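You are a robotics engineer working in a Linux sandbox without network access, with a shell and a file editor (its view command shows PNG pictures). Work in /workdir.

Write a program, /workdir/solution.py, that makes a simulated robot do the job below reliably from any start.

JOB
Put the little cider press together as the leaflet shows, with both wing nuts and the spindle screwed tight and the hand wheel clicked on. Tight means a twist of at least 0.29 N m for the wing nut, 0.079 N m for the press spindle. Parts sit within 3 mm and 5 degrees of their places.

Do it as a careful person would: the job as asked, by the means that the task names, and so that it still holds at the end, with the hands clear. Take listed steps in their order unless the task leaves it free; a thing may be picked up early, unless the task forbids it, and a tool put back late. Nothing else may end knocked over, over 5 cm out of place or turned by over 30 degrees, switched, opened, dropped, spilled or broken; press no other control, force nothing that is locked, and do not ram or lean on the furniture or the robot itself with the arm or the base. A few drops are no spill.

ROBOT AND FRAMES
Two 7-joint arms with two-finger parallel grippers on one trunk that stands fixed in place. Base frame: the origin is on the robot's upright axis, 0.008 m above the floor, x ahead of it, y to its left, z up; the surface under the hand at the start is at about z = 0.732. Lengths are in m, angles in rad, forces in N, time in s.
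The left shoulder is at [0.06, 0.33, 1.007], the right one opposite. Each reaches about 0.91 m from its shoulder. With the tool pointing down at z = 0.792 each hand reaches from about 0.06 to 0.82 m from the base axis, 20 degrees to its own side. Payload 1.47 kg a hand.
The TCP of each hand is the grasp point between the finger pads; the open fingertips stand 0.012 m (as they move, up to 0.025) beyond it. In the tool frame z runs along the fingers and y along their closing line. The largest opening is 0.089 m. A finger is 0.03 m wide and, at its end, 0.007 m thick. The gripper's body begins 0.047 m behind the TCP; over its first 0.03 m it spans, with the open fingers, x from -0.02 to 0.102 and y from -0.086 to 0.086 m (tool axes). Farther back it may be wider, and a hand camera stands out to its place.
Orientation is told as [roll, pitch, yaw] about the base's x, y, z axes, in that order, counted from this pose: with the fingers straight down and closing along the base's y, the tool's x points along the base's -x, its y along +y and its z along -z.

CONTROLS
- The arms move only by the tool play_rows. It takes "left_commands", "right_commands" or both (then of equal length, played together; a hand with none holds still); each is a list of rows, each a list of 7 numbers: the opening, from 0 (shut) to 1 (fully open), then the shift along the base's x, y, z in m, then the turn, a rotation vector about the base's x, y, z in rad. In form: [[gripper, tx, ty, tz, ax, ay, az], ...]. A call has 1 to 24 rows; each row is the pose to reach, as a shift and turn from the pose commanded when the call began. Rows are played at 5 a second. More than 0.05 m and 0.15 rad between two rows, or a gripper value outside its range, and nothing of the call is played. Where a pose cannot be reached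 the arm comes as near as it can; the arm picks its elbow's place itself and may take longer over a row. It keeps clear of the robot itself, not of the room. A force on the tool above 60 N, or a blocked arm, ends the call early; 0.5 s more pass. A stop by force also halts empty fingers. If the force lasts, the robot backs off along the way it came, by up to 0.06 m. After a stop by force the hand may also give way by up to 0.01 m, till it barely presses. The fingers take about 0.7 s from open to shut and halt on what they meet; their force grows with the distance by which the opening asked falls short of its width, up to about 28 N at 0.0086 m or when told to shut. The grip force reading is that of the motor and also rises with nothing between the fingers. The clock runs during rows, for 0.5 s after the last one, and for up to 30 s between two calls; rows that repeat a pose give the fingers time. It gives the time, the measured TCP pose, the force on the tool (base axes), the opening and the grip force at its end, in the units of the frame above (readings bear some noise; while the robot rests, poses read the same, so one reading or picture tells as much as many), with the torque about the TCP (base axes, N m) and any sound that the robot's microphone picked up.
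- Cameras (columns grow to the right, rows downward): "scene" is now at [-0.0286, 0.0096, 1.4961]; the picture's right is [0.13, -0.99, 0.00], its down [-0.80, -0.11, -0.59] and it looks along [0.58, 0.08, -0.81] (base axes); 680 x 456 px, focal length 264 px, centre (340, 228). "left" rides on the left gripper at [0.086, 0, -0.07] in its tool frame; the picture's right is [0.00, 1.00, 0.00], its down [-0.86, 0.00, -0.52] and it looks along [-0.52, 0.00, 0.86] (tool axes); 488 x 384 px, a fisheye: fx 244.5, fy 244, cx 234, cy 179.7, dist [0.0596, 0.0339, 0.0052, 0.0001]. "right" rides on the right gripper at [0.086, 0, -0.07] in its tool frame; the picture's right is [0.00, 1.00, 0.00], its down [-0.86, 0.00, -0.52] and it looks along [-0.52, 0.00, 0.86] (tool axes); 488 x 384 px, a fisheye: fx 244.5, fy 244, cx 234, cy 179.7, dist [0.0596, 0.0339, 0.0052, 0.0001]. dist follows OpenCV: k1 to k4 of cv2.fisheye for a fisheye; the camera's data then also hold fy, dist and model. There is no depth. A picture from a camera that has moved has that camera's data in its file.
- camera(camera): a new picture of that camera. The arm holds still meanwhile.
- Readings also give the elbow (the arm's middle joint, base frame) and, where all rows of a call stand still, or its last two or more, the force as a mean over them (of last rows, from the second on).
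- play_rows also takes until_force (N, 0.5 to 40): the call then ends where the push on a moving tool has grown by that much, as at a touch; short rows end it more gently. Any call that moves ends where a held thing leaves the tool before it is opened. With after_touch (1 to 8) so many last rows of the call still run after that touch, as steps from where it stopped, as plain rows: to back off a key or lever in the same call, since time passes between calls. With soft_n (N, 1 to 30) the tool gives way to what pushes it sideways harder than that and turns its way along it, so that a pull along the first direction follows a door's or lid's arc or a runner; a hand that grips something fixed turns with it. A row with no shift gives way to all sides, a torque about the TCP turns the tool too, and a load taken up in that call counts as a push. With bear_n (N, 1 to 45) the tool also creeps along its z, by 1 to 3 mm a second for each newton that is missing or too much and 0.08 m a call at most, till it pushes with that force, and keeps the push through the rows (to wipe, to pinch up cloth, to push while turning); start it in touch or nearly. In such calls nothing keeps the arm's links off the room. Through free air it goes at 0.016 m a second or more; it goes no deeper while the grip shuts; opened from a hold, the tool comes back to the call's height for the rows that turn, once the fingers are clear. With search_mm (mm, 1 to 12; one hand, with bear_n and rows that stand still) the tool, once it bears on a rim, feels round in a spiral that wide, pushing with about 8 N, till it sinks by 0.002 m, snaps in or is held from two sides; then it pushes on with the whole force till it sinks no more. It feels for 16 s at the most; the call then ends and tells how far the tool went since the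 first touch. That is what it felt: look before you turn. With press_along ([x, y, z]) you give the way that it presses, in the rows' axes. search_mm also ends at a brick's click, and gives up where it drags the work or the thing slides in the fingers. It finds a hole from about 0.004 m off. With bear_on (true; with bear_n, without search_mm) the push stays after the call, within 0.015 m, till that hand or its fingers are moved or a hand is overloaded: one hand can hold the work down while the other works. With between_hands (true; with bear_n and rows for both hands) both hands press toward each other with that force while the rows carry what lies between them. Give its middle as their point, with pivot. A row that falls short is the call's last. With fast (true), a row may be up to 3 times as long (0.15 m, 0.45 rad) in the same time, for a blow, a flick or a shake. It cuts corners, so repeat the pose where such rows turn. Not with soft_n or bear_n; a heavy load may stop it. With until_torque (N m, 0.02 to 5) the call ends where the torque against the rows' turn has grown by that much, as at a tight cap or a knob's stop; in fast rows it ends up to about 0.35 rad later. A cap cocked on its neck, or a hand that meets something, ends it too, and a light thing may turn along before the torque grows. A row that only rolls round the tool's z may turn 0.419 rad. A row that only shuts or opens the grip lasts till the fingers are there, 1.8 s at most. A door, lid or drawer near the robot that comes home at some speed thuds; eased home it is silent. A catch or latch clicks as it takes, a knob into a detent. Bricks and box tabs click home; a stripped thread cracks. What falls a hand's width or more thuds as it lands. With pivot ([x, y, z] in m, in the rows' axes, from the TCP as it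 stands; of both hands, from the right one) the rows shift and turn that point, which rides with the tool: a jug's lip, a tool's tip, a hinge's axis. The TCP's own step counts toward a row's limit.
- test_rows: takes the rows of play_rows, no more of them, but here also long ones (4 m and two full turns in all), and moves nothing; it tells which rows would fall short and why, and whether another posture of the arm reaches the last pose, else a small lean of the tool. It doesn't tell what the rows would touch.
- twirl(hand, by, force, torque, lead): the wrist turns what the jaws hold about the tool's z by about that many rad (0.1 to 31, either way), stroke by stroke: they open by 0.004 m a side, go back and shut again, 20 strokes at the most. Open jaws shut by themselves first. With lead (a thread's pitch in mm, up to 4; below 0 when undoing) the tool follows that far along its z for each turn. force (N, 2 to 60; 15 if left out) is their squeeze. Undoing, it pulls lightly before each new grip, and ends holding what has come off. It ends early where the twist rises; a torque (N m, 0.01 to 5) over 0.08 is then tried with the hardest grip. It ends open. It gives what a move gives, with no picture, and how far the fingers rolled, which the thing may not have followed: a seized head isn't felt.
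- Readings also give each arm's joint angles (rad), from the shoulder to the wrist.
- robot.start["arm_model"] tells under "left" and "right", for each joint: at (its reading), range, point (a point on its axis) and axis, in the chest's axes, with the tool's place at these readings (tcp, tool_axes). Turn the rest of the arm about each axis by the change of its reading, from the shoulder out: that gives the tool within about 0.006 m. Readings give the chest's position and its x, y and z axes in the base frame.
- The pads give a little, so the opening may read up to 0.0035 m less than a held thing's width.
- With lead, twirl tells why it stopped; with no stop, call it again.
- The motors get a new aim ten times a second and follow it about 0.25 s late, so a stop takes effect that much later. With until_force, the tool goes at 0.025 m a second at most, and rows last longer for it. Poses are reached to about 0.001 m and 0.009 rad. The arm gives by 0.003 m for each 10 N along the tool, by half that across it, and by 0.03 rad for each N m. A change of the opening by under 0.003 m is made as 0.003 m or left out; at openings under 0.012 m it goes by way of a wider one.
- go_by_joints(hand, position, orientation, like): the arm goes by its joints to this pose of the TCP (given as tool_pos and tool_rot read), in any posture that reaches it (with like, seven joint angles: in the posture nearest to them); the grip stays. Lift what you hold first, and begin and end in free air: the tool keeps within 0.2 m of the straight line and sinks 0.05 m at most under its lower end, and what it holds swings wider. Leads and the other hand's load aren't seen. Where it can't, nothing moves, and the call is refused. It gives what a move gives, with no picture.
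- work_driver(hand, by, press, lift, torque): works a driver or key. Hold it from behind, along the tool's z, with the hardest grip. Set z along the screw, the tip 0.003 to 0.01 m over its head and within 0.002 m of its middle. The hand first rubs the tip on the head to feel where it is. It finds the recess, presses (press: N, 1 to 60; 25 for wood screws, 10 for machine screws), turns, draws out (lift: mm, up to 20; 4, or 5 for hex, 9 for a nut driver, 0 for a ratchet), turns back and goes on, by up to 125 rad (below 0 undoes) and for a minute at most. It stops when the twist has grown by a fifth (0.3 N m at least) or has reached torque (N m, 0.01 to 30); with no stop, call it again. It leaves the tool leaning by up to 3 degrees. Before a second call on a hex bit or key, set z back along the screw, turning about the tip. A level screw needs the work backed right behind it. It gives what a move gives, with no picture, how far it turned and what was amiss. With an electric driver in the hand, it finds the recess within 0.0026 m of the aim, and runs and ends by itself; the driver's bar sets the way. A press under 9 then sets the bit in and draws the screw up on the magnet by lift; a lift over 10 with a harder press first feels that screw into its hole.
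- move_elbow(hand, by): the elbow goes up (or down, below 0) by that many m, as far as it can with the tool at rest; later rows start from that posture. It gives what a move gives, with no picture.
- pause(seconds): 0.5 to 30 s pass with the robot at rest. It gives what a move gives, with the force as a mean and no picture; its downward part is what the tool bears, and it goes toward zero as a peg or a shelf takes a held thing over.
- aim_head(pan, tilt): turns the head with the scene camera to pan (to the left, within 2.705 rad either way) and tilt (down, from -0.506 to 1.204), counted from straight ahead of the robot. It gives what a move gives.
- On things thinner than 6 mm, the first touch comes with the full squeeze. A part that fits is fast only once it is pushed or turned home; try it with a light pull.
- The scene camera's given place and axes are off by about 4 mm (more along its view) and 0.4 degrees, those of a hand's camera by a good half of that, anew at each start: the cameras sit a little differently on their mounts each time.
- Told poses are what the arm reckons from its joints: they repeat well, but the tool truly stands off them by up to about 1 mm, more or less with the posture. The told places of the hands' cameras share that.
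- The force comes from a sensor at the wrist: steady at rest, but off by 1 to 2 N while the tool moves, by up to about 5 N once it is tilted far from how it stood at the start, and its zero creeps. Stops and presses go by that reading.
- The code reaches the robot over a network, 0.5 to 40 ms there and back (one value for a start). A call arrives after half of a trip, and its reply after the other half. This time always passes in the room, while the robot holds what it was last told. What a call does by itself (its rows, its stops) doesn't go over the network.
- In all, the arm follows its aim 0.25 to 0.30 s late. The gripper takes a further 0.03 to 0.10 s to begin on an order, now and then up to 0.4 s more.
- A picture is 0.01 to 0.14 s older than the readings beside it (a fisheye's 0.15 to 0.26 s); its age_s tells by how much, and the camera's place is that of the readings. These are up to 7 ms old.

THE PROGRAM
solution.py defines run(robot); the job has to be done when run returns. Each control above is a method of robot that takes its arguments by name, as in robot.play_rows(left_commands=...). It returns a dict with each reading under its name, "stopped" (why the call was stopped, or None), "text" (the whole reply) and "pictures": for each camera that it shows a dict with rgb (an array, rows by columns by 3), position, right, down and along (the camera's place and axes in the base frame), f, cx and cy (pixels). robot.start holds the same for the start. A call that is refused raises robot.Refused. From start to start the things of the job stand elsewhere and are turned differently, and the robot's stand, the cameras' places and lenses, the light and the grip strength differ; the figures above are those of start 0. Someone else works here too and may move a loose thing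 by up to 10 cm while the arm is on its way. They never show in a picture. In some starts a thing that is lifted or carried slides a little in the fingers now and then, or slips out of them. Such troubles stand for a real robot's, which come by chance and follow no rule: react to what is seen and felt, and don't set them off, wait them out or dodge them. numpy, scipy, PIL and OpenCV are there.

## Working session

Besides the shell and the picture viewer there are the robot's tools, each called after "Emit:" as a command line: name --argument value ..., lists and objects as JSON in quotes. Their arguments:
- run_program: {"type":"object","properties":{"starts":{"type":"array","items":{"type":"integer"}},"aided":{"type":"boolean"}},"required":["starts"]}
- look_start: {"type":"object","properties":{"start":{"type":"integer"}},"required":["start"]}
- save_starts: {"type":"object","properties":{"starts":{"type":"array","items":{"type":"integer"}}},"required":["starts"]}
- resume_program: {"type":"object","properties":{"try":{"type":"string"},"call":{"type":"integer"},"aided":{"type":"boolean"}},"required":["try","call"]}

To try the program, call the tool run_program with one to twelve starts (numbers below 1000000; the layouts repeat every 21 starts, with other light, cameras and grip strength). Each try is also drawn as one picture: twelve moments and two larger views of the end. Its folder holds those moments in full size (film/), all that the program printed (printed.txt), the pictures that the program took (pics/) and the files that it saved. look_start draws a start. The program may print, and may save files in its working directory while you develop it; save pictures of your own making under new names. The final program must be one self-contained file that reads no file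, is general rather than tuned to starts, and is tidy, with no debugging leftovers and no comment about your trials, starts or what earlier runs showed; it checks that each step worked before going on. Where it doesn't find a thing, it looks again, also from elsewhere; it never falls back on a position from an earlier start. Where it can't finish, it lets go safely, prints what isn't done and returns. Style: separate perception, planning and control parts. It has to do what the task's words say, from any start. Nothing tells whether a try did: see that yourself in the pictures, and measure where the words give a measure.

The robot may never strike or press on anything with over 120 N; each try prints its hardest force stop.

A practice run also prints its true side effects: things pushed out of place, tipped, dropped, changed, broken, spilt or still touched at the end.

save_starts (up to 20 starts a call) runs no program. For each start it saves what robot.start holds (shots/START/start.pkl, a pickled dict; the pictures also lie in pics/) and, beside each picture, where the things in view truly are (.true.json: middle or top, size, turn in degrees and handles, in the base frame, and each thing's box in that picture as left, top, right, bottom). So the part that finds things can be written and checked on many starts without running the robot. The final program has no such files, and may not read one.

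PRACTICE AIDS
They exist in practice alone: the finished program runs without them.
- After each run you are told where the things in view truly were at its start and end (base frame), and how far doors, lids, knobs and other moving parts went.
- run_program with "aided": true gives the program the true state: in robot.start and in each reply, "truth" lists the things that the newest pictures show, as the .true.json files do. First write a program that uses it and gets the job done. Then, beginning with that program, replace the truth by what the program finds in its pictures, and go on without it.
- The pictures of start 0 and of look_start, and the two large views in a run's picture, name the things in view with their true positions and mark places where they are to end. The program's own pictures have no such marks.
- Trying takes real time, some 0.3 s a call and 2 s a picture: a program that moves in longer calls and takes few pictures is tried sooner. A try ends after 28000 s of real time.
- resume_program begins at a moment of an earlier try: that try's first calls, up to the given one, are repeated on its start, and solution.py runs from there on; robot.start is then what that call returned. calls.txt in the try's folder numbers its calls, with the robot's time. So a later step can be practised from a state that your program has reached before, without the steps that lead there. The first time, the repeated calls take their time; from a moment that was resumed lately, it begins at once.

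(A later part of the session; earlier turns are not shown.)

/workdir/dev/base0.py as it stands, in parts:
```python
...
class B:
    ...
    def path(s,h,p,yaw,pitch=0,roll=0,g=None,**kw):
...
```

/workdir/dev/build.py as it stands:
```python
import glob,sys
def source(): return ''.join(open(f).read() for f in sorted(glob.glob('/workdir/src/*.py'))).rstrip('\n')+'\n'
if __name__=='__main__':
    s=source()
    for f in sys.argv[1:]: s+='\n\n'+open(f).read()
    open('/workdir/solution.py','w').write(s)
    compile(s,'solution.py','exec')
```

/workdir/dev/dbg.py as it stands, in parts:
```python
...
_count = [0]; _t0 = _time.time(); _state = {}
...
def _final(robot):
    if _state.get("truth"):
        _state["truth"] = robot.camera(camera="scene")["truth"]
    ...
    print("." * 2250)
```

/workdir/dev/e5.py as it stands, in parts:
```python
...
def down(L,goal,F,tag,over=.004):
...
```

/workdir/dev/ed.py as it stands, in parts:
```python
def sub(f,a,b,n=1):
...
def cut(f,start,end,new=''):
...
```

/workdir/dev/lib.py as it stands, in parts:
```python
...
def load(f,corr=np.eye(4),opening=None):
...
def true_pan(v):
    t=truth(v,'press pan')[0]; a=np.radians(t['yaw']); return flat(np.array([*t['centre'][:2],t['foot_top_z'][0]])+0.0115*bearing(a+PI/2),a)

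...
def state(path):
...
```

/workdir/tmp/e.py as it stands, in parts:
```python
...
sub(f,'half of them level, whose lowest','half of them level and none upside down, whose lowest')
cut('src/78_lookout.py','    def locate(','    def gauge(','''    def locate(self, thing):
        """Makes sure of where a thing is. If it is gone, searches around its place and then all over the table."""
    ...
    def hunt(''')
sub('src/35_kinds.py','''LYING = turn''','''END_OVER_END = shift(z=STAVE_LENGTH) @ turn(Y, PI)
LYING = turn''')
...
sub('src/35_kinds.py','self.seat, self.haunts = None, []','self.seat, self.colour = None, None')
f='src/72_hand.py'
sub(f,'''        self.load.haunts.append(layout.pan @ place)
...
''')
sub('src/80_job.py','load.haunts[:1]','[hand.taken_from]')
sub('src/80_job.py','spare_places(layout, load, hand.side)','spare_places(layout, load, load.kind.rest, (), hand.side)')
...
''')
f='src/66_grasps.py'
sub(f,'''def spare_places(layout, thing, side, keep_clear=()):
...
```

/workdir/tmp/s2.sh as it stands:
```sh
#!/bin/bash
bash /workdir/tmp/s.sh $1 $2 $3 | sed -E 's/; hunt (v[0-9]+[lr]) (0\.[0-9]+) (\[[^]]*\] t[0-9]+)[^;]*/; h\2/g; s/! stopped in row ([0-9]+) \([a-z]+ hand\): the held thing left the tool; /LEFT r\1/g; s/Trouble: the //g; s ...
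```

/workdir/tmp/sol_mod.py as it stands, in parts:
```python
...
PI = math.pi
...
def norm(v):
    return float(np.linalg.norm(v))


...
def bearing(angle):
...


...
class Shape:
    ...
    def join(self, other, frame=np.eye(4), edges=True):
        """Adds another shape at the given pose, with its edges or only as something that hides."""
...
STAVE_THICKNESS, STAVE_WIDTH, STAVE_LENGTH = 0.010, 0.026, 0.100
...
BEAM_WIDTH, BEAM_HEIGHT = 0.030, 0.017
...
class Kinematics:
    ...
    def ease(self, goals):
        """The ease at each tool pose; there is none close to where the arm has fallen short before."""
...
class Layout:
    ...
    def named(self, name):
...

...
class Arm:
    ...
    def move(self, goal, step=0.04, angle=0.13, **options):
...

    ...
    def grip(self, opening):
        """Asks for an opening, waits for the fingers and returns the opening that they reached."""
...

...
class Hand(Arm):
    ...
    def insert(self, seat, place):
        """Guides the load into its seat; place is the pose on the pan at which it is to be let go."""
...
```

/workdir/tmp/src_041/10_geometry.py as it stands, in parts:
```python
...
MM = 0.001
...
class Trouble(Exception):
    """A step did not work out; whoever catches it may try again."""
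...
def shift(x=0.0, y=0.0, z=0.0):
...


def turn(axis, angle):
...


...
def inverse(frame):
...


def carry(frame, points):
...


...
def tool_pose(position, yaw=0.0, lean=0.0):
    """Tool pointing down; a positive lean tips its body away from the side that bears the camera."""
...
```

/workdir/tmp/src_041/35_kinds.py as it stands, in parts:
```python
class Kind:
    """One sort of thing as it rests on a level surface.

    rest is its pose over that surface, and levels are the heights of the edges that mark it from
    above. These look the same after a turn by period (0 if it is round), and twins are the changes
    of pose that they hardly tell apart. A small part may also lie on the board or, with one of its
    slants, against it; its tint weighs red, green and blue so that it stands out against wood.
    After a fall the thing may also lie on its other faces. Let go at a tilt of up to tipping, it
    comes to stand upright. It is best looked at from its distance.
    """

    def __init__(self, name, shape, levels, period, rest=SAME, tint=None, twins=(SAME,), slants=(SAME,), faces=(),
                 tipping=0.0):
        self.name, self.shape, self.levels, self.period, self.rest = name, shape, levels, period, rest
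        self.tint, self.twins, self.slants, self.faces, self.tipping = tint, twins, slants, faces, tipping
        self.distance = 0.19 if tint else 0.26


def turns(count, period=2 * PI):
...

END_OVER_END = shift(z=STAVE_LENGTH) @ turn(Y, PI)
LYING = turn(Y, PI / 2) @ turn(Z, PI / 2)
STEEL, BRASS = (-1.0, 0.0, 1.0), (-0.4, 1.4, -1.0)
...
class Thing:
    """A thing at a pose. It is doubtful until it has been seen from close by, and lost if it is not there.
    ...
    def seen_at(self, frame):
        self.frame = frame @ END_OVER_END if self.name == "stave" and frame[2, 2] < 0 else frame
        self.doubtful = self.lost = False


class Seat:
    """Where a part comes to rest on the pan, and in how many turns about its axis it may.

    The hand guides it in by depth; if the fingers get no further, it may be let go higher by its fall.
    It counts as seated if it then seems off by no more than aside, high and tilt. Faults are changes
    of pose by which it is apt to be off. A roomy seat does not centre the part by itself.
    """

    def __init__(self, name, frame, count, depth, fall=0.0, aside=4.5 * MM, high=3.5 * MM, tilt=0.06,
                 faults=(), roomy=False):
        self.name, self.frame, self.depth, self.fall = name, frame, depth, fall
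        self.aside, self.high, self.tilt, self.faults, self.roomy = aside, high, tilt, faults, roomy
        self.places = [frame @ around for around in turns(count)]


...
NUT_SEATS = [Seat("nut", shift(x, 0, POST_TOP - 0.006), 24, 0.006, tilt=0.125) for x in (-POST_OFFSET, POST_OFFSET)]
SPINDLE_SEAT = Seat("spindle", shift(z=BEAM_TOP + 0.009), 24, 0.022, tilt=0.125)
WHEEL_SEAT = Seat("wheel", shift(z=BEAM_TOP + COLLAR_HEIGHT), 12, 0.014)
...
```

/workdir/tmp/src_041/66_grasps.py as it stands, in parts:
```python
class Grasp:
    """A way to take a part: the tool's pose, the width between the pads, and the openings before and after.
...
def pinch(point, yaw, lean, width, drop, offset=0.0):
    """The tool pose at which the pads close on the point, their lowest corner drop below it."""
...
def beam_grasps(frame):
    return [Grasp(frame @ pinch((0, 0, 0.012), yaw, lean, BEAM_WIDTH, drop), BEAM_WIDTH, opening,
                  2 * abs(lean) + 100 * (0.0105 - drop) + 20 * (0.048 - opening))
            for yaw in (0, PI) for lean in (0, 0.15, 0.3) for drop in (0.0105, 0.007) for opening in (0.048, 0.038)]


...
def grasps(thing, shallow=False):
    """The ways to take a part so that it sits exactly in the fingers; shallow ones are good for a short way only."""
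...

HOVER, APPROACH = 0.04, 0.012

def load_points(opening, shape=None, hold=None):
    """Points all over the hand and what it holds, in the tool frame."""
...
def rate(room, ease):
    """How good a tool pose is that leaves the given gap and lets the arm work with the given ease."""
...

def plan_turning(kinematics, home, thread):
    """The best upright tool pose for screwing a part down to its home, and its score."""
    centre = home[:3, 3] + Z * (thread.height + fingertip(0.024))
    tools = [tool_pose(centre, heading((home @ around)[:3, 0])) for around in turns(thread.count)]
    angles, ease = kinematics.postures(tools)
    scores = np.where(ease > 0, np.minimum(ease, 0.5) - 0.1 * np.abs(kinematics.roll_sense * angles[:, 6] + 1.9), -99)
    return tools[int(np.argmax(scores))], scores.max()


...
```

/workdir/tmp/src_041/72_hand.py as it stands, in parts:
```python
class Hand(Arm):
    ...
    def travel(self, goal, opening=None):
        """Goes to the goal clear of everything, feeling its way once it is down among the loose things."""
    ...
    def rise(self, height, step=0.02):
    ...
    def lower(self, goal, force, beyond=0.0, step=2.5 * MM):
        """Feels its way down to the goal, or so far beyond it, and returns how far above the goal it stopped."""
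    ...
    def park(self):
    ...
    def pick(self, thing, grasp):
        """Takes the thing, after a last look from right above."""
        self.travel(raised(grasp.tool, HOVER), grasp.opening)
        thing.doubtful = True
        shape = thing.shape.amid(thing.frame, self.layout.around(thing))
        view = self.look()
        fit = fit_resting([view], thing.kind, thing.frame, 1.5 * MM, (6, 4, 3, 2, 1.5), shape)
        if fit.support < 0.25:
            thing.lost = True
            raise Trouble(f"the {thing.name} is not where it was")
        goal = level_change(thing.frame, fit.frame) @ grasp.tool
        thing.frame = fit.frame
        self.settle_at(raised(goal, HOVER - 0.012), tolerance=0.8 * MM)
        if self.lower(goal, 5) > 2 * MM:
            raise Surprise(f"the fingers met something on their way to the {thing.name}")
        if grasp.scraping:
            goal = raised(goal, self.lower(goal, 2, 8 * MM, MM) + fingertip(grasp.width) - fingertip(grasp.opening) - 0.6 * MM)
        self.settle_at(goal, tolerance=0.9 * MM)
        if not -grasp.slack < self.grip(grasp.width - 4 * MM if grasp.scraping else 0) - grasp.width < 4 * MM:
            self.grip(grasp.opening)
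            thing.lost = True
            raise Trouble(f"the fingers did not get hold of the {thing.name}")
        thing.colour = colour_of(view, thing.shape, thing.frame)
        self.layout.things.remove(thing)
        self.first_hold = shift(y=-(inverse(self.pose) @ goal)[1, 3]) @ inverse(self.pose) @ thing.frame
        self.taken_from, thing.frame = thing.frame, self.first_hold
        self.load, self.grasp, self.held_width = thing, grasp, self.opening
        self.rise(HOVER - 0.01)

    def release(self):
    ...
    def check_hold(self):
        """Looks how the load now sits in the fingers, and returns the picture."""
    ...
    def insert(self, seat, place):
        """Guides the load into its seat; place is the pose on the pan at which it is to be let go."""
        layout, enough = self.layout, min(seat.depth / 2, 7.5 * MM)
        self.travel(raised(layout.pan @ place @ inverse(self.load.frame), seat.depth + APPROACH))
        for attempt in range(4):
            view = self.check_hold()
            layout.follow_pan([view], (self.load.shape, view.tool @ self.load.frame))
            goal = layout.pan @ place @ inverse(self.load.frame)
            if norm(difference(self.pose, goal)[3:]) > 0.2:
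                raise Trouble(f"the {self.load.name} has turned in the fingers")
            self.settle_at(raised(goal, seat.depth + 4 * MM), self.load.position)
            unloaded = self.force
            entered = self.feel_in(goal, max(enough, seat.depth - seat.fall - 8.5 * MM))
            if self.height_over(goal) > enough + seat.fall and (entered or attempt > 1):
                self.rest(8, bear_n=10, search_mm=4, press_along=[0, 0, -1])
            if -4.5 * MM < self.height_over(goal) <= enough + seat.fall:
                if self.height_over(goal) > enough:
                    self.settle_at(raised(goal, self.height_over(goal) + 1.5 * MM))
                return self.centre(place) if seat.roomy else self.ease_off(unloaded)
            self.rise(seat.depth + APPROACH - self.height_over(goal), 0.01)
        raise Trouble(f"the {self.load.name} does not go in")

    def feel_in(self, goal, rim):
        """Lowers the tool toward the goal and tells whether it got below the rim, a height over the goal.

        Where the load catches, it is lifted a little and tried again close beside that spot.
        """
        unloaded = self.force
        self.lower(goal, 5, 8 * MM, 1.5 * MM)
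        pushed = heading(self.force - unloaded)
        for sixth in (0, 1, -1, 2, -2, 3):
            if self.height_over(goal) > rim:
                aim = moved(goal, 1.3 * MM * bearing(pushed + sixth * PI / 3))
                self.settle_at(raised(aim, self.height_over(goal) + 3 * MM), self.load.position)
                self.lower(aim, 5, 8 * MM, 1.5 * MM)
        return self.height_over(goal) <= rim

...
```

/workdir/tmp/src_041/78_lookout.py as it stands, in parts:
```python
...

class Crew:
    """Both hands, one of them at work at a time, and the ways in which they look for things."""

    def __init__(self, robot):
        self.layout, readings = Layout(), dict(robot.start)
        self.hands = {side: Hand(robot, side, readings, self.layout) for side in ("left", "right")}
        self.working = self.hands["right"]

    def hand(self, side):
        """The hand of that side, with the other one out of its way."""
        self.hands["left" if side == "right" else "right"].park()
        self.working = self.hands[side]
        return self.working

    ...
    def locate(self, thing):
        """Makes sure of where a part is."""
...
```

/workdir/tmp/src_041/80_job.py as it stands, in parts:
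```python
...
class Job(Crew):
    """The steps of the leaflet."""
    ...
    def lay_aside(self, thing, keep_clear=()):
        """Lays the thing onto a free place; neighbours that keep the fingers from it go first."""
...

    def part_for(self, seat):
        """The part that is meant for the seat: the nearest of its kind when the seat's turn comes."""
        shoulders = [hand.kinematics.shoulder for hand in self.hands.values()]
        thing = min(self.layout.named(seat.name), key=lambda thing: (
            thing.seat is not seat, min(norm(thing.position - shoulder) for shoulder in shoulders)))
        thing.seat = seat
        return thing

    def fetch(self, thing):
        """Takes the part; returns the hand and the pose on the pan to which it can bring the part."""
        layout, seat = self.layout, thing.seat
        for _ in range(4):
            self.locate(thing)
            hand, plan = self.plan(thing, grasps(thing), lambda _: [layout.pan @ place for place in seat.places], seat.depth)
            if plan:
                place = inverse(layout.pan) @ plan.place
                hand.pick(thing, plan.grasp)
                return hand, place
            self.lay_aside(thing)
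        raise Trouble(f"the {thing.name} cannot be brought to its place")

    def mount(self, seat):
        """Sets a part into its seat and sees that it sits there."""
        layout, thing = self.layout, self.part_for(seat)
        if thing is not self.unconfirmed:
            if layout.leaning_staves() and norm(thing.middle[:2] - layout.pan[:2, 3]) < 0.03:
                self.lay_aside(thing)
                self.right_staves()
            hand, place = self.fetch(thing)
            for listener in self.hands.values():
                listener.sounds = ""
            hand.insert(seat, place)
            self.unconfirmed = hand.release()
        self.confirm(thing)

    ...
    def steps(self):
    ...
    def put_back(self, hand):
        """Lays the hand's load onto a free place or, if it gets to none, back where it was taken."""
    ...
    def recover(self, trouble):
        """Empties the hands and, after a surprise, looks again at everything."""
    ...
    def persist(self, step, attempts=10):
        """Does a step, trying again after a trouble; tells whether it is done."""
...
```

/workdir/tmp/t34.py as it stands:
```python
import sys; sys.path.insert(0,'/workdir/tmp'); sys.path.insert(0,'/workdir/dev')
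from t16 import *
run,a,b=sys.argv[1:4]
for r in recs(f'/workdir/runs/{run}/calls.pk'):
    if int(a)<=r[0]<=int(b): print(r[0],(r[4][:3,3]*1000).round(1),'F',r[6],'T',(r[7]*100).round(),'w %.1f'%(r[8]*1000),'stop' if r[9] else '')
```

```bash
cd /workdir && for r in runs/042_*; do echo "$r: $(grep Trouble $r/printed.txt | sed 's/Trouble: the //' | sort | uniq -c | tr -s ' ' | tr '\n' ';')"; done; grep -B8 -A8 "60 N\|force on the tool" runs/042_start107/printed.txt | cut -c1-250; for r in 042_start105 041_start116 041_start117; do awk '/mounting the ram/{p=1} /mounting the beam/{p=0} p' runs/$r/printed.txt | tail -n +5 | cut -c1-150; done
```

```text
runs/042_start105: 
runs/042_start106: 
runs/042_start107: 
runs/042_start108:  1 hoop has slipped out of the fingers.; 1 nut has slipped out of the fingers.; 1 ram has slipped out of the fingers.;
runs/042_start109: 
runs/042_start110: 
runs/042_start111:  1 nut is not where it was.;
runs/042_start112: 
runs/042_start113: 
runs/042_start126:  1 ram is not where it was.;
runs/042_start127: 
runs/042_start128: 
   fit_screw  v0835r v0837r sup 0.53 n 288 at [489.7 122.9 940.2] d [ 0.5 -0.1 -0.5] [ 0.3 -0.3 91.8]
== #837 mounting the spindle t=1700 real=1918
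   fit_closely spindle v0842r v0846r sup 0.43 n 347 at [ 685.7 -523.3  755.7] d [-0.2 -2.   0.5] [-0.4  4.5 -0.6]
   fit_resting spindle v0851r sup 0.33 n 164 at [ 686.  -522.9  755.9] d [0.3 0.4 0.3] [ 0.2 -2.1  1.4]
   #853 lower 5N left -0.1 dxy [-0.1 -0. ] F [0.5 0.1 0.5]
   #854 shut 28.3 F [0.2 0.4 0.5] tilt 9
   fit_held  v0858r sup 0.58 n 107 at [-9.2 -0.1 15. ] d [-1.4 -0.  -0.2] [ 0.  -0.2  0.6]
   fit_press  v0858r sup 0.56 n 119 at [505.4  19.4 741.5] d [-0.4 -1.  -0.1] [0.  0.  0.1]
   #862 r ! stopped in row 20 (right hand): the force on the tool passed its limit at 60 N (the readings are from after the stop); the commanded pose is now the measured one
   #862 lower 5N left 2.1 dxy [ 0.7 -0.3] F [ 0.4 -0.4 -0.5]
   #870 elbow r 0.27
   fit_press  v0873r v0875r sup 0.47 n 2425 at [505.7  20.9 741.3] d [ 0.3  1.5 -0.3] [ 0.   0.  -0.3]
   fit_seated  v0873r v0875r sup 0.51 n 239 at [506.6  19.4 949.8] d [ 0.9 -1.5  0.5] [0.4 0.3 0. ]
== #875 screwing the spindle tight t=1772 real=1971
   fit_press  v0878r sup 0.51 n 1212 at [506.3  20.6 740.5] d [ 0.6 -0.2 -0.8] [0.  0.  0.2]
   fit_press  v0878r sup 0.51 n 1212 at [506.3  20.6 740.6] d [ 0.6 -0.2 -1. ] [0.  0.  0.2]
   fit_screw  v0878r sup 0.45 n 150 at [506.5  20.  949.6] d [ 0.2 -0.7 10. ] [-0.  -0.2 -0. ]
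   #461 lower 5N left 0.0 dxy [0.1 0.2] F [0.1 0.  0.2]
   #462 shut 25.6 F [-0.4  0.1  0.1] tilt 0
   fit_held  v0465r sup 0.77 n 211 at [  0.    0.  112.2] d [-0.3  0.   0.2] [ 0.  -0.4 -0. ]
   fit_press  v0465r sup 0.68 n 605 at [514.1  74.5 731. ] d [-0.5 -0.3 -0.8] [ 0.  0. -0.]
   #471 lower 5N left 1.1 dxy [ 0.1 -0.2] F [-0.2  0.1 -1.6]
   fit_press  v0473r sup 0.54 n 809 at [514.2  74.9 732.7] d [0.1 0.4 0.9] [ 0.   0.  -0.3]
   fit_resting ram v0473r sup 0.74 n 139 at [514.4  74.6 768.6] d [ 0.1 -0.3 -0. ] [0. 0. 0.]
   fit_press  v0478r v0481r sup 0.59 n 2692 at [514.4  74.8 732.3] d [ 0.1 -0.1  0.5] [0.  0.  0.1]
   fit_seated  v0478r v0481r sup 0.70 n 440 at [514.4  73.7 767.9] d [-0.  -1.1 -0.4] [-0.3 -0.1  0. ]
   leans 0:-0 11:-0 5:1 6:0 1:-0 10:-0 4:-0 7:0 2:1 9:0 3:0 8:0 | true []
   fit_resting ram v0571r sup 0.69 n 250 at [ 677.2 -172.8  751.2] d [ 0.1 -0.1  0.2] [0. 0. 0.]
   #573 lower 5N left -0.4 dxy [ 0.  -0.4] F [-0.5 -0.5 -0.6]
   #574 shut 26.0 F [-0.8 -0.9 -0.6] tilt 0
   fit_held  v0577r sup 0.74 n 213 at [ -0.5  -0.  112.1] d [-0.3 -0.   1.1] [-0.   0.3  0. ]
   fit_press  v0577r sup 0.65 n 645 at [466.3  45.6 749.7] d [-0.3 -0.1  0.1] [ 0.   0.  -0.1]
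   #583 lower 5N left 0.4 dxy [1. 1.] F [-0.4 -0.5 -0.7]
   fit_press  v0585r sup 0.51 n 801 at [466.5  46.  750.5] d [0.2 0.4 0.9] [0.  0.  0.1]
   fit_resting ram v0585r sup 0.64 n 138 at [467.7  46.2 786.6] d [1.2 0.2 0.1] [0. 0. 0.]
   fit_press  v0591r sup 0.51 n 791 at [466.5  46.1 750.4] d [0.1 0.1 0.8] [ 0.  0. -0.]
   fit_resting ram v0591r sup 0.63 n 138 at [466.2  45.8 786.4] d [-0.3 -0.3  0.1] [0. 0. 0.]
   fit_press  v0596r v0599r sup 0.44 n 2627 at [467.   45.5 750.4] d [ 0.4 -0.5  0.8] [ 0.   0.  -0.2]
   fit_seated  v0596r v0599r sup 0.66 n 432 at [466.3  45.4 786.9] d [-0.7 -0.2  0.4] [ 0.1  0.2 -0. ]
   leans 0:0 11:0 5:-0 6:-1 1:0 10:0 4:1 7:-0 2:2 9:-1 3:3 8:-0 | true []
   #602 elbow r 0.04
   #606 lower 3N left -0.2 dxy [ 0.  -0.2] F [ 0.1  0.2 -0.3]
   #611 enclosed
   #615 lower 3N left -0.0 dxy [0.5 0.4] F [-0.1 -0.3 -0.6]
   #623 enclosed
   #625 elbow l 0.02
   fit_press  v0628l v0630l v0633l sup 0.54 n 4496 at [466.6  45.9 750.4] d [-0.4  0.4  0.8] [0.  0.  0.3]
   leans 0:1 11:0 5:0 6:1 1:-0 10:0 4:-0 7:0 2:1 9:0 3:0 8:0 | true []
   #504 elbow r 0.02
   fit_resting ram v0506r sup 0.77 n 242 at [ 715.1 -107.   736.5] d [0.3 0.3 0.3] [0. 0. 0.]
   #508 lower 5N left -0.4 dxy [ 0.1 -0.3] F [ 0.4  0.4 -0.5]
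   #509 shut 25.9 F [ 0.8 -0.1 -0.4] tilt 12
   fit_held  v0512r sup 0.72 n 201 at [-21.3  -0.5 111.2] d [-0.4  0.1 -0.3] [-0.  -0.2 -0. ]
   fit_press  v0512r sup 0.56 n 753 at [463.7  59.9 735.9] d [-0.7 -0.1 -0.4] [ 0.   0.  -0.3]
   #518 lower 5N left 0.7 dxy [0. 0.] F [ 0.1  0.4 -2.6]
   fit_press  v0520r sup 0.47 n 972 at [463.9  59.8 736.1] d [ 0.2 -0.1 -0.1] [0. 0. 0.]
   fit_resting ram v0520r sup 0.71 n 187 at [463.4  59.6 772.4] d [-0.5 -0.2  0.3] [0. 0. 0.]
   fit_press  v0525r v0527r sup 0.49 n 2693 at [463.8  60.  736.1] d [-0.1  0.2 -0.2] [0.  0.  0.1]
   fit_seated  v0525r v0527r sup 0.75 n 427 at [463.5  59.8 772.7] d [-0.3 -0.2  0.6] [-0.  -0.2  0. ]
   leans 0:-0 11:-0 5:-1 6:0 1:-1 10:-0 4:-0 7:-2 2:-2 9:-0 3:-0 8:-2 | true [(1, 64.8, 2), (2, 64.6, 2)]
   #531 lower 3N left 0.4 dxy [0.2 0.3] F [-0.1  0.1  0. ]
   #537 enclosed
   #540 elbow l 0.06
   #544 lower 3N left 0.2 dxy [-0.6 -0.2] F [-0.4  0.2  0.4]
   #552 enclosed
   fit_press  v0555l v0557l v0560l sup 0.52 n 4668 at [464.3  59.7 736.9] d [ 0.6 -0.3  0.6] [0. 0. 0.]
   leans 0:-0 11:0 5:1 6:-0 1:-1 10:-0 4:-0 7:0 2:-3 9:-0 3:0 8:-0 | true [(8, 64.6, 2)]
   #562 lower 3N left 0.5 dxy [ 0.4 -0.1] F [-0.3  0.2  0.3]
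   #570 enclosed
   fit_press  v0573l v0575l v0577l sup 0.49 n 4510 at [464.2  59.7 736. ] d [-0.1 -0.  -0.3] [ 0.  0. -0.]
   leans 0:0 11:-0 5:-0 6:-0 1:1 10:-0 4:-0 7:0 2:-0 9:-1 3:0 8:-3 | true [(2, 64.6, 2)]
   #579 lower 3N left 0.4 dxy [ 1.1 -0.3] F [-0.4  0.   0.4]
   #587 enclosed
   fit_press  v0590l v0592l v0595l sup 0.54 n 4519 at [464.5  59.9 737.1] d [0.3 0.2 0.8] [0. 0. 0.]
   leans 0:-0 11:0 5:-0 6:-0 1:-1 10:-0 4:1 7:0 2:-2 9:0 3:-0 8:-0 | true [(8, 64.6, 2)]
```

```bash
cd /workdir && cat > tmp/t40.py <<'E'
import sys; sys.path.insert(0,'/workdir/dev')
from lib import *
def off(T):
    t=[t for t in T if t['name']=='press pan']; r=[t for t in T if t['name']=='press ram']
    if not t or not r: return None
    t=t[0]; a=np.radians(t['yaw']); P=np.array(t['centre'][:2])+0.0115*bearing(a+PI/2)[:2]
    return (np.array(r[0]['centre'][:2])-P)*1000,t['yaw']
for r in sys.argv[1:]:
    last=None; out=[]
    for f in sorted(glob.glob(f'/workdir/runs/{r}/v*.pkl')):
        o=off(pickle.load(open(f,'rb'))['truth'] or [])
        if o and norm(o[0])<10 and (last is None or norm(o[0]-last)>.5): out.append('%s %s y%d'%(f[-10:-4],o[0].round(1),o[1])); last=o[0]
    print(r,*out,sep='; '); print('   ',*[l.split(' t=')[0][3:].replace('mounting the ','').replace('screwing the ','') for l in open(f'/workdir/runs/{r}/printed.txt') if l.startswith('==')][-10:],sep='; ')
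E
python3 tmp/t40.py 042_start105 041_start116 041_start117 042_start107; grep "twists" runs/042_start105/printed.txt; python3 tmp/t34.py 042_start107 859 866
```

```text
042_start105; v0465r [-0.5 -0.6] y-87; v0849r [-2.5  1.4] y-87
   ; #449 ram; #481 beam; #508 nut; #596 nut tight; #679 nut; #736 nut tight; #816 spindle; #851 spindle tight; #916 wheel; #946 clicking the wheel on
041_start116; v0577r [-0.5  0.2] y-91; v0585r [0.5 1.2] y-91; v0591r [-0.5  0.2] y-91; v0932r [-1.5 -1.8] y-91
   ; #558 ram; #633 beam; #661 nut; #705 nut tight; #787 nut; #826 nut tight; #904 spindle; #934 spindle tight; #1000 wheel; #1037 clicking the wheel on
041_start117; v0512r [-0.5 -0.8] y-86; v0520r [-0.5  0.2] y-86; v0903r [-1.5 -1.8] y-86
   ; #490 ram; #595 beam; #638 nut; #678 nut tight; #758 nut; #791 nut tight; #867 spindle; #905 spindle tight; #976 wheel; #1016 clicking the wheel on
042_start107; v0441r [ 1.6 -0.8] y-81; v0448r [-0.4  0.2] y-81; v0835r [-0.4  1.2] y-81; v0873r [-1.4  1.2] y-81
   ; #422 ram; #494 beam; #523 nut; #602 nut tight; #675 nut; #756 nut tight; #837 spindle; #875 spindle tight; #944 wheel; #979 clicking the wheel on
   twists  S0 S1 S1 S1 S0 S1 S2 S2 S1 S2 S2 S1 S-1 -2 25 33 26 31 40 31 30 36 44 51 59 54 60 67 tilt 0.0
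   twists  S2 S2 S3 S3 S4 S4 S3 S2 S3 S2 S2 S4 S0 1 20 27 29 34 36 47 42 45 48 50 57 57 tilt 0.2
   twists  S0 S-1 S0 S-1 S0 S0 S0 S0 S0 S0 S0 S-6 5 29 57 tilt 0.3
859 [492.   20.3 985.7] F [ 0.7  0.2 -0.4] T [ 3. 13. -2.] w 28.3 
860 [490.5  21.3 986.5] F [ 0.5  0.1 -0.6] T [3. 9. 0.] w 28.3 
861 [492.6  20.7 987. ] F [ 0.5  0.1 -0.5] T [ 3. 10.  0.] w 28.3 
862 [492.4  20.6 962.6] F [ 0.4 -0.4 -0.5] T [3. 7. 6.] w 28.3 stop
863 [492.2  20.8 962.1] F [0.6 0.  0.4] T [3. 8. 1.] w 45.6 
864 [ 492.7   20.3 1002.8] F [0.5 0.1 0.3] T [2. 6. 0.] w 45.6 
865 [ 492.5   20.4 1053.2] F [0.6 0.  0.3] T [2. 6. 1.] w 45.6 
866 [ 492.5   20.4 1053.6] F [0.6 0.1 0.9] T [ 3. 14. -2.] w 45.6 
```

```bash
cd /workdir && cat > tmp/t41.py <<'E'
import sys,re; sys.path.insert(0,'/workdir/dev')
from lib import *
def off(T):
    t=[t for t in T if t['name']=='press pan']; r=[t for t in T if t['name']=='press ram']
    if not t or not r: return None
    t=t[0]; a=np.radians(t['yaw']); P=np.array(t['centre'][:2])+0.0115*bearing(a+PI/2)[:2]
    return np.array(r[0]['centre'][:2])*1000,P*1000
for r in sorted(glob.glob('/workdir/runs/'+sys.argv[1])):
    L=open(r+'/printed.txt').read().split('\n'); steps=[(int(l.split()[1][1:]),l.split(' t=')[0].split('the ')[-1],i) for i,l in enumerate(L) if l.startswith('==')]
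    last=None; out=[]; b=[n for n,s,i in steps if s=='beam'] or [0]
    for f in sorted(glob.glob(r+'/v*.pkl')):
        n=int(f[-9:-5])
        if n<b[0]: continue
        o=off(pickle.load(open(f,'rb'))['truth'] or [])
        if not o: continue
        if last and norm((o[0]-o[1])-(last[0]-last[1]))>1.2: out.append('%s ram%s pan%s'%([s for m,s,i in steps if m<n][-1],(o[0]-last[0]).round(),(o[1]-last[1]).round()))
        last=o
    i=[i for n,s,i in steps if s=='spindle']; info=''
    if i:
        S=L[i[0]:i[0]+25]; k=[j for j,l in enumerate(S) if 'fit_held' in l]
        if k: info=' '.join([l for l in S[k[0]:] if 'lower' in l][0].split()[3:])+' | '+[l for l in S[k[0]:] if 'fit_press' in l][0].split(' at ')[0][-14:]
    print(r[-3:],info,*out,sep='; ')
E
python3 tmp/t41.py '04[12]*'; grep -l "passed its limit" runs/0[234]*/printed.txt
```

```text
114; left 1.7 dxy [ 0.3 -0.4] F [-0.5 -0.5 -1.6] | sup 0.58 n 126
115; left -1.6 dxy [ 0.7 -1.4] F [ 0.2 2.7 -2.8] |  sup 0.56 n 69
116; left 0.3 dxy [0.4 0.7] F [-1. -0.3 -0.6] | sup 0.59 n 196; spindle ram[-1. -2.] pan[0. 0.]
117; left 0.4 dxy [0.7 0.5] F [ 1.3 1.7 -0.8] | sup 0.68 n 193; spindle ram[-1. -2.] pan[0. 0.]
118; left 0.2 dxy [-0.1 0.1] F [0.2 0.2 0.7] | sup 0.55 n 198
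119; left 9.8 dxy [ 0.2 -0.1] F [ 0. -1.8 0.9] |  sup 0.66 n 98
120; left -1.1 dxy [ 0.8 -0.9] F [-0.2 -1.6 -0.4] | sup 0.55 n 134
121; left -2.8 dxy [-1.3 -0.1] F [-4.1 1.4 -0.5] |  sup 0.90 n 30
runs/025_start25/printed.txt
runs/025_start31/printed.txt
runs/032_start40/printed.txt
runs/042_start107/printed.txtTraceback (most recent call last):
  File "/workdir/tmp/t41.py", line 21, in <module>
    if k: info=' '.join([l for l in S[k[0]:] if 'lower' in l][0].split()[3:])+' | '+[l for l in S[k[0]:] if 'fit_press' in l][0].split(' at ')[0][-14:]
                        ~~~~~~~~~~~~~~~~~~~~~~~~~~~~~~~~~~~~~^^^
IndexError: list index out of range
```

```bash
cd /workdir && sed -i 's/S=L\[i\[0\]:i\[0\]+25\]/S=L[i[0]:i[0]+90]/' tmp/t41.py && python3 tmp/t41.py '04[12]*' | tail -16;  for f in 025_start25 025_start31 032_start40; do awk '/^==/{s=$0} /passed its limit/{print s; print}' runs/$f/printed.txt | cut -c1-140; done
```

```text
122; left 28.8 dxy [ 0.6 -0.7] F [ 0.5 -2.2 -1.5] | sup 0.56 n 235
123; left -1.6 dxy [ 0.2 -0.1] F [ 0.2 -0.6 1.2] | sup 0.48 n 137; nut tight ram[ 0. -1.] pan[ 1. -0.]
124; left -0.5 dxy [-0.1 0.6] F [-1.4 1.1 -0.6] | sup 0.45 n 145; nut tight ram[9. 1.] pan[ 8. -0.]; spindle tight ram[0. 1.] pan[1. 0.]
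125; left 1.5 dxy [-0.6 0.1] F [0. 0.2 0.2] | sup 0.53 n 140
105; left 0.9 dxy [ 0.1 -0.3] F [-0.7 0.4 -1.8] | sup 0.56 n 103; spindle ram[-3.  2.] pan[-1.  0.]
106; left -0.6 dxy [ 0.4 -1.6] F [-0.7 -3. 0.8] | sup 0.53 n 116
107; left 2.1 dxy [ 0.7 -0.3] F [ 0.4 -0.4 -0.5] | sup 0.56 n 119
108; left 7.3 dxy [ 0.6 -1.2] F [-0.8 -0.5 0.5] | sup 0.67 n 136
109; left 0.1 dxy [-0.7 0.2] F [ 1.8 -0.4 0.5] |  sup 0.65 n 65
110; left 18.0 dxy [0.1 0.3] F [-1.8 -3.8 3.9] | sup 0.52 n 231
111; left 21.5 dxy [ 0.3 -0.2] F [ 0.6 -0.6 -0.7] | sup 0.58 n 260
112; left 0.9 dxy [ 0.3 -0.2] F [ 0.8 -0.3 -0.6] | sup 0.64 n 194
113; left 0.1 dxy [ 0.1 -0.1] F [ 2.5 2.1 -2.1] | sup 0.59 n 120
126; left 0.2 dxy [0.7 1.4] F [ 3. 0.4 -2. ] | sup 0.62 n 139; spindle ram[-2.  0.] pan[0. 0.]
127; left 25.4 dxy [-0.5 -0. ] F [-0.9 -1.9 -2.3] | sup 0.35 n 139
128; left 13.3 dxy [0. 0.1] F [-0.8 -0.1 2.9] |  sup 0.53 n 88; spindle tight ram[1. 1.] pan[0. 0.]
== #635 mounting the spindle t=1273 real=1636
   #660 r ! stopped in row 12 (right hand): the force on the tool passed its limit at 60 N (the readings are from after the stop); the comma
== #19 drawing the pan near t=43 real=183
   #49 l ! stopped in row 11 (left hand): the force on the tool passed its limit at 60 N (the readings are from after the stop); the command
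== #24 drawing the pan near t=49 real=180
   #27 l ! stopped in row 22 (left hand): the force on the tool passed its limit at 62 N (the readings are from after the stop); the command
== #180 mounting the stave t=378 real=420
   #217 l ! stopped in row 7 (left hand): the force on the tool passed its limit at 69 N (the readings are from after the stop); the command
== #180 mounting the stave t=378 real=420
Trouble: the left arm was stopped: stopped in row 7 (left hand): the force on the tool passed its limit at 69 N (the readings are from after
```

```bash
cd /workdir && sed -n 60,129p src/62_routes.py; sed -n 6,20p src/10_geometry.py; sed -n 144,150p src/10_geometry.py; cat > tmp/t42.py <<'E'
import sys; sys.path.insert(0,'/workdir/dev')
from lib import *
L,K,s=state('041_start121/state0590.pk')
for x in (.36,.42,.48,.54):
  for z in (1.1,1.18):
    out=[]
    for side,sg in (('left',1),('right',-1)):
        T=[tool_pose((x,0,z),sg*PI/2,PI/2)@turn(Z,r) for r in np.arange(-3,5)*PI/4]
        out.append((K[side].ease(T)*100).round().astype(int))
    print(x,z,*out,T[3][:3,2],T[3][:3,0])
E
python3 tmp/t42.py
```

```text
        axes = [np.linspace(a, b, math.ceil((b - a) / spacing) + 1) for a, b in zip(low, high)]
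        grid = np.stack(np.meshgrid(*axes), -1).reshape(-1, 3)
        points.append(grid[np.sum((grid == low) | (grid == high), axis=1) >= 2 - (grid[:, 2] == high[2])])
    return np.vstack(points)


def straight(start, end, step=0.04, angle=0.13):
    """Poses along the straight way from start to end, without the start itself."""
    twist = difference(start, end)
    count = max(1, math.ceil(max(norm(twist[:3]) / step, norm(twist[3:]) / angle)))
    return [nudged(start, twist * (i + 1) / count) for i in range(count)]


def tilt_and_yaw(frame):
    """Splits a tool's orientation into a level turn vector and the yaw that it has when hanging straight."""
    upright = aligned(frame, -Z)
    return difference(upright, frame)[3:], heading(-upright[:3, 0])


def sweep(start, end, spin):
    """Poses from start to end, without the start, on which the tool yaws by the given angle."""
    (tilt, yaw), (last_tilt, _) = tilt_and_yaw(start), tilt_and_yaw(end)
    way = end[:3, 3] - start[:3, 3]
    count = max(1, math.ceil(max(norm(way) / 0.035, math.hypot(spin, norm(last_tilt - tilt)) / 0.125)))
    return [nudged(tool_pose(start[:3, 3], yaw + spin * t), np.concatenate([way * t, tilt + (last_tilt - tilt) * t]))
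            for t in np.arange(1, count + 1) / count]


def halved(path):
    """The poses with one more halfway between each two."""
    return [frame for start, end in zip(path, path[1:]) for frame in (nudged(start, difference(start, end) / 2), end)]


def above(frame, other):
    """Tells whether two poses differ only in their height."""
    return np.abs(raised(frame, other[2, 3] - frame[2, 3]) - other).max() < 1e-4


def lowest(frame, points):
    return float((points @ frame[2, :3]).min() + frame[2, 3])


CRUISE = 0.13


def plan_route(kinematics, relief, start, roll, goal, points):
    """A way up, across and down from start to goal, on which the points keep clear of everything.

    Where the arm can, it crosses higher than any loose thing stands.
    """
    spin = wrap(tilt_and_yaw(goal)[1] - tilt_and_yaw(start)[1])
    level = max(start[2, 3], goal[2, 3])
    cruise = relief.table + CRUISE + max(frame[2, 3] - lowest(frame, points) for frame in (start, goal))
    heights = [None, *np.arange(level, 1.25, 0.02)]
    lofty = heights if cruise < level else np.arange(cruise, 1.25, 0.02)
    for margin, headroom, choice in ((17 * MM, 18 * MM, lofty), (17 * MM, 18 * MM, heights), (4 * MM, 8 * MM, heights)):
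        for height, angle in itertools.product(choice, (spin, spin - math.copysign(2 * PI, spin))):
            first, last = (frame if height is None else raised(frame, height - frame[2, 3]) for frame in (start, goal))
            across = [first] + sweep(first, last, angle)
            if relief.room(across, points, headroom).min() < margin:
                continue
            corners = [start] + kinematics.within_reach(straight(start, first) + across + straight(last, goal)[:-1]) + [goal]
            path = [frame for a, b in zip(corners, corners[1:]) for frame in straight(a, b, 0.045, 0.14)]
            aside = [frame for frame in halved(path) if not (above(frame, start) or above(frame, goal))]
            if (kinematics.follows([start] + path, roll)
                    and (not aside or relief.room(aside, points, headroom).min() >= margin)):
                return path
    raise Shortfall("no free way leads there")


import contextlib
import copy
import functools
import itertools
import math

import cv2
import numpy as np
from scipy import ndimage
from scipy.spatial import ConvexHull
from scipy.spatial.transform import Rotation

MM = 0.001
PI = math.pi
X, Y, Z = np.eye(3)
def tool_pose(position, yaw=0.0, lean=0.0):
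    """Tool pointing down; a positive lean tips its body away from the side that bears the camera."""
    return pose(position, rotation(Z * yaw) @ rotation(Y * lean) @ np.diag([-1.0, 1.0, -1.0]))


0.36 1.1 [ 32  32  32  32 -14  32  32  32] [ 32  32 -14  32  32  32  32  32] [-0.  1. -0.] [-0.  0.  1.]
0.36 1.18 [38 38 38 38  9 22 38 38] [38 22  9 38 38 38 38 38] [-0.  1. -0.] [-0.  0.  1.]
0.42 1.1 [ 36  36  36  36 -15  36  36  36] [ 36  36 -15  36  36  36  36  36] [-0.  1. -0.] [-0.  0.  1.]
0.42 1.18 [40 40 40 40  6 25 40 40] [40 25  6 40 40 40 40 40] [-0.  1. -0.] [-0.  0.  1.]
0.48 1.1 [ 39  39  39  39 -13  39  39  39] [ 39  39 -13  39  39  39  39  39] [-0.  1. -0.] [-0.  0.  1.]
0.48 1.18 [42 42 42 42  6 25 42 42] [42 25  6 42 42 42 42 42] [-0.  1. -0.] [-0.  0.  1.]
0.54 1.1 [41 41 41 41 -9 40 41 41] [41 40 -9 41 41 41 41 41] [-0.  1. -0.] [-0.  0.  1.]
0.54 1.18 [44 44 44 44  9 22 44 44] [44 22  9 44 44 44 44 44] [-0.  1. -0.] [-0.  0.  1.]
```

```bash
cd /workdir && python3 - <<'E'
import sys; sys.path.insert(0,'dev')
from ed import *
# A: spindle is let go before its thread catches
sub('src/35_kinds.py','''    The hand guides it in by depth; if the fingers get no further, it may be let go higher by its fall.
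''','''    The hand guides it in by depth and feels on by beyond, or stops short if that is negative, as where a
    thread would jerk a held part. If the fingers get no further, it may be let go higher by its fall.
''')
sub('src/35_kinds.py','''depth, fall=0.0, aside=4.5 * MM, high=3.5 * MM, tilt=0.06,
                 faults=(), roomy=False):
        self.name, self.frame, self.depth, self.fall = name, frame, depth, fall''','''depth, beyond=8 * MM, fall=0.0, aside=4.5 * MM, high=3.5 * MM,
                 tilt=0.06, faults=(), roomy=False):
        self.name, self.frame, self.depth, self.beyond, self.fall = name, frame, depth, beyond, fall''')
sub('src/35_kinds.py','24, 0.022, tilt=0.125)','24, 0.022, beyond=-6 * MM, fall=0.006, tilt=0.125)')
sub('src/72_hand.py','self.feel_in(goal, max(enough, seat.depth - seat.fall - 8.5 * MM))','self.feel_in(goal, max(enough, seat.depth - seat.fall - 8.5 * MM), seat.beyond)')
sub('src/72_hand.py','def feel_in(self, goal, rim):','def feel_in(self, goal, rim, beyond):')
sub('src/72_hand.py','self.lower(goal, 5, 8 * MM, 1.5 * MM)','self.lower(goal, 5, beyond, 1.5 * MM)')
sub('src/72_hand.py','self.lower(aim, 5, 8 * MM, 1.5 * MM)','self.lower(aim, 5, beyond, 1.5 * MM)')
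# B: hand-over
sub('src/10_geometry.py','import ConvexHull','import ConvexHull, KDTree')
sub('src/66_grasps.py','''    return [Grasp(frame @ pinch((0, 0, 0.012), yaw, lean, BEAM_WIDTH, drop), BEAM_WIDTH, opening,
                  2 * abs(lean) + 100 * (0.0105 - drop) + 20 * (0.048 - opening))
            for yaw in (0, PI) for lean in (0, 0.15, 0.3) for drop in (0.0105, 0.007) for opening in (0.048, 0.038)]''','''    return [Grasp(frame @ pinch((x, 0, 0.012), yaw, lean, BEAM_WIDTH, drop), BEAM_WIDTH, opening,
                  2 * abs(lean) + 100 * (0.0105 - drop) + 20 * (0.048 - opening) + 100 * abs(x))
            for x in (0, -0.037, 0.037) for yaw in (0, PI) for lean in (0, 0.15, 0.3)
            for drop in (0.0105, 0.007) for opening in (0.048, 0.038)]''')
sub('src/66_grasps.py','''def plan_turning(''','''def meeting_places(shoulder):
    """Poses high between the arms at which a part's underside faces away from the shoulder's side."""
    return [shift(0.48, 0, 1.14) @ turn(X, -np.sign(shoulder[1]) * PI / 2) @ around for around in turns(12)]


def plan_handover(kinematics, thing, other_hand):
    """The best grasp of a part in the air that keeps clear of the points of the hand that holds it."""
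    options, tree = grasps(thing), KDTree(other_hand)
    tools = np.array([grasp.tool for grasp in options])
    ease = np.minimum(kinematics.ease(tools), kinematics.ease(tools @ shift(z=-STANDOFF)))
    room = [tree.query(carry(grasp.tool, load_points(grasp.width)), distance_upper_bound=0.02)[0].min() for grasp in options]
    scores = rate(np.array(room) - 5 * MM, ease) - [grasp.cost for grasp in options]
    if scores.max() < -9:
        raise Trouble(f"the {thing.name} cannot be handed over")
    return options[int(np.argmax(scores))]


def plan_turning(''')
sub('src/66_grasps.py','HOVER, APPROACH = 0.04, 0.012','HOVER, APPROACH, STANDOFF = 0.04, 0.012, 0.12')
sub('src/72_hand.py','''        self.first_hold = shift(y=-(inverse(self.pose) @ goal)[1, 3]) @ inverse(self.pose) @ thing.frame
        self.taken_from, thing.frame = thing.frame, self.first_hold
        self.load, self.grasp, self.held_width = thing, grasp, self.opening
        self.rise(HOVER - 0.01)
''','''        self.taken_from = thing.frame
        self.note_hold(thing, grasp, shift(y=-(inverse(self.pose) @ goal)[1, 3]) @ inverse(self.pose) @ thing.frame)
        self.rise(HOVER - 0.01)

    def note_hold(self, thing, grasp, hold):
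        """Notes the thing as the load; its frame is then its pose in the tool's axes."""
        self.load, self.grasp, self.held_width = thing, grasp, self.opening
        self.first_hold = thing.frame = hold

    def take_over(self, giver):
        """Takes the other hand's load from below, and from then on counts that side as its top."""
        thing = giver.load
        over = Thing(thing.kind, giver.pose @ thing.frame @ thing.kind.flip)
        grasp = plan_handover(self.kinematics, over, carry(giver.pose, load_points(giver.grasp.width)))
        self.travel(grasp.tool @ shift(z=-STANDOFF), grasp.opening)
        if self.move(grasp.tool, 0.01, until_force=5)["stopped"] or abs(self.grip(0) - grasp.width) > 4 * MM:
            self.draw_back(grasp.opening)
            raise Trouble(f"the {self.side} hand did not get hold of the {thing.name}")
        giver.load, self.taken_from = None, giver.taken_from
        self.note_hold(thing, grasp, inverse(self.pose) @ over.frame)
        giver.draw_back(giver.grasp.opening)

    def draw_back(self, opening):
        self.grip(opening)
        self.move(self.pose @ shift(z=-STANDOFF), 0.02)
''')
sub('src/35_kinds.py','''        self.distance = 0.19 if tint else 0.26
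''','''        self.distance = 0.19 if tint else 0.26
        self.flip = shift(z=levels[0]) @ turn(Y, PI)
''')
sub('src/35_kinds.py','''END_OVER_END = shift(z=STAVE_LENGTH) @ turn(Y, PI)
''','')
sub('src/35_kinds.py','frame @ END_OVER_END','frame @ self.kind.flip')
sub('src/35_kinds.py','It is best looked at from its distance.','It is best looked at from its distance, and flip turns it upside down.')
sub('src/80_job.py','''    def part_for(self, seat):''','''    def turn_over(self, thing):
        """Passes a part from one hand to the other, which lays it down with its other side up."""
        giver, place = self.fetch(thing, meeting_places, 0)
        giver.travel(place @ inverse(thing.frame))
        giver.check_hold()
        taker = self.hands[other_side(giver.side)]
        taker.take_over(giver)
        self.put_back(self.hand(taker.side))

    def part_for(self, seat):''')
cut('src/80_job.py','    def fetch(self, thing):','    def mount(','''    def fetch(self, thing, places_for, depth):
        """Takes the part; returns the hand and the one of its places to which it can bring the part."""
        for _ in range(4):
            self.locate(thing)
            hand, plan = self.plan(thing, grasps(thing), places_for, depth)
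            if plan:
                hand.pick(thing, plan.grasp)
                return hand, plan.place
            self.lay_aside(thing)
        raise Trouble(f"the {thing.name} cannot be brought to its place")

''')
sub('src/80_job.py','hand, place = self.fetch(thing)\n','hand, place = self.fetch(thing, lambda _: [layout.pan @ place for place in seat.places], seat.depth)\n')
sub('src/80_job.py','hand.insert(seat, place)','hand.insert(seat, inverse(layout.pan) @ place)')
sub('src/78_lookout.py','''self.hands["left" if side == "right" else "right"].park()''','self.hands[other_side(side)].park()')
sub('src/78_lookout.py','''class Crew:''','''def other_side(side):
    return "left" if side == "right" else "right"


class Crew:''')
E
grep -n END_OVER src/*.py; cat > tmp/x.py <<'E'
def run(robot):
    job = Job(robot); steps = list(job.steps()); k = int(abs(robot.start["right_tool_pos"][0]) * 1e4 + robot.start["pictures"]["scene"]["rgb"].sum()) % 4
    def flip(name):
        thing = job.layout.named(name)[0]; print("== #%d flip %s" % (_count[0], name)); job.turn_over(thing); job.locate(thing)
    for label, step in steps:
        if any(w in label for w in ("stave", "hoop")) or "nut" in label and k % 2: continue
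        if label == "mounting the wheel": job.persist(lambda: flip("wheel"), 2)
        if not job.persist(step, 2): print("FAILED", label); break
    job.recover(None)
    job.persist(lambda: flip("hoop"), 2)
    job.persist(job.withdraw); _final(robot)
E
python3 dev/build.py dev/dbg.py tmp/x.py
```

```text
(no output)
```

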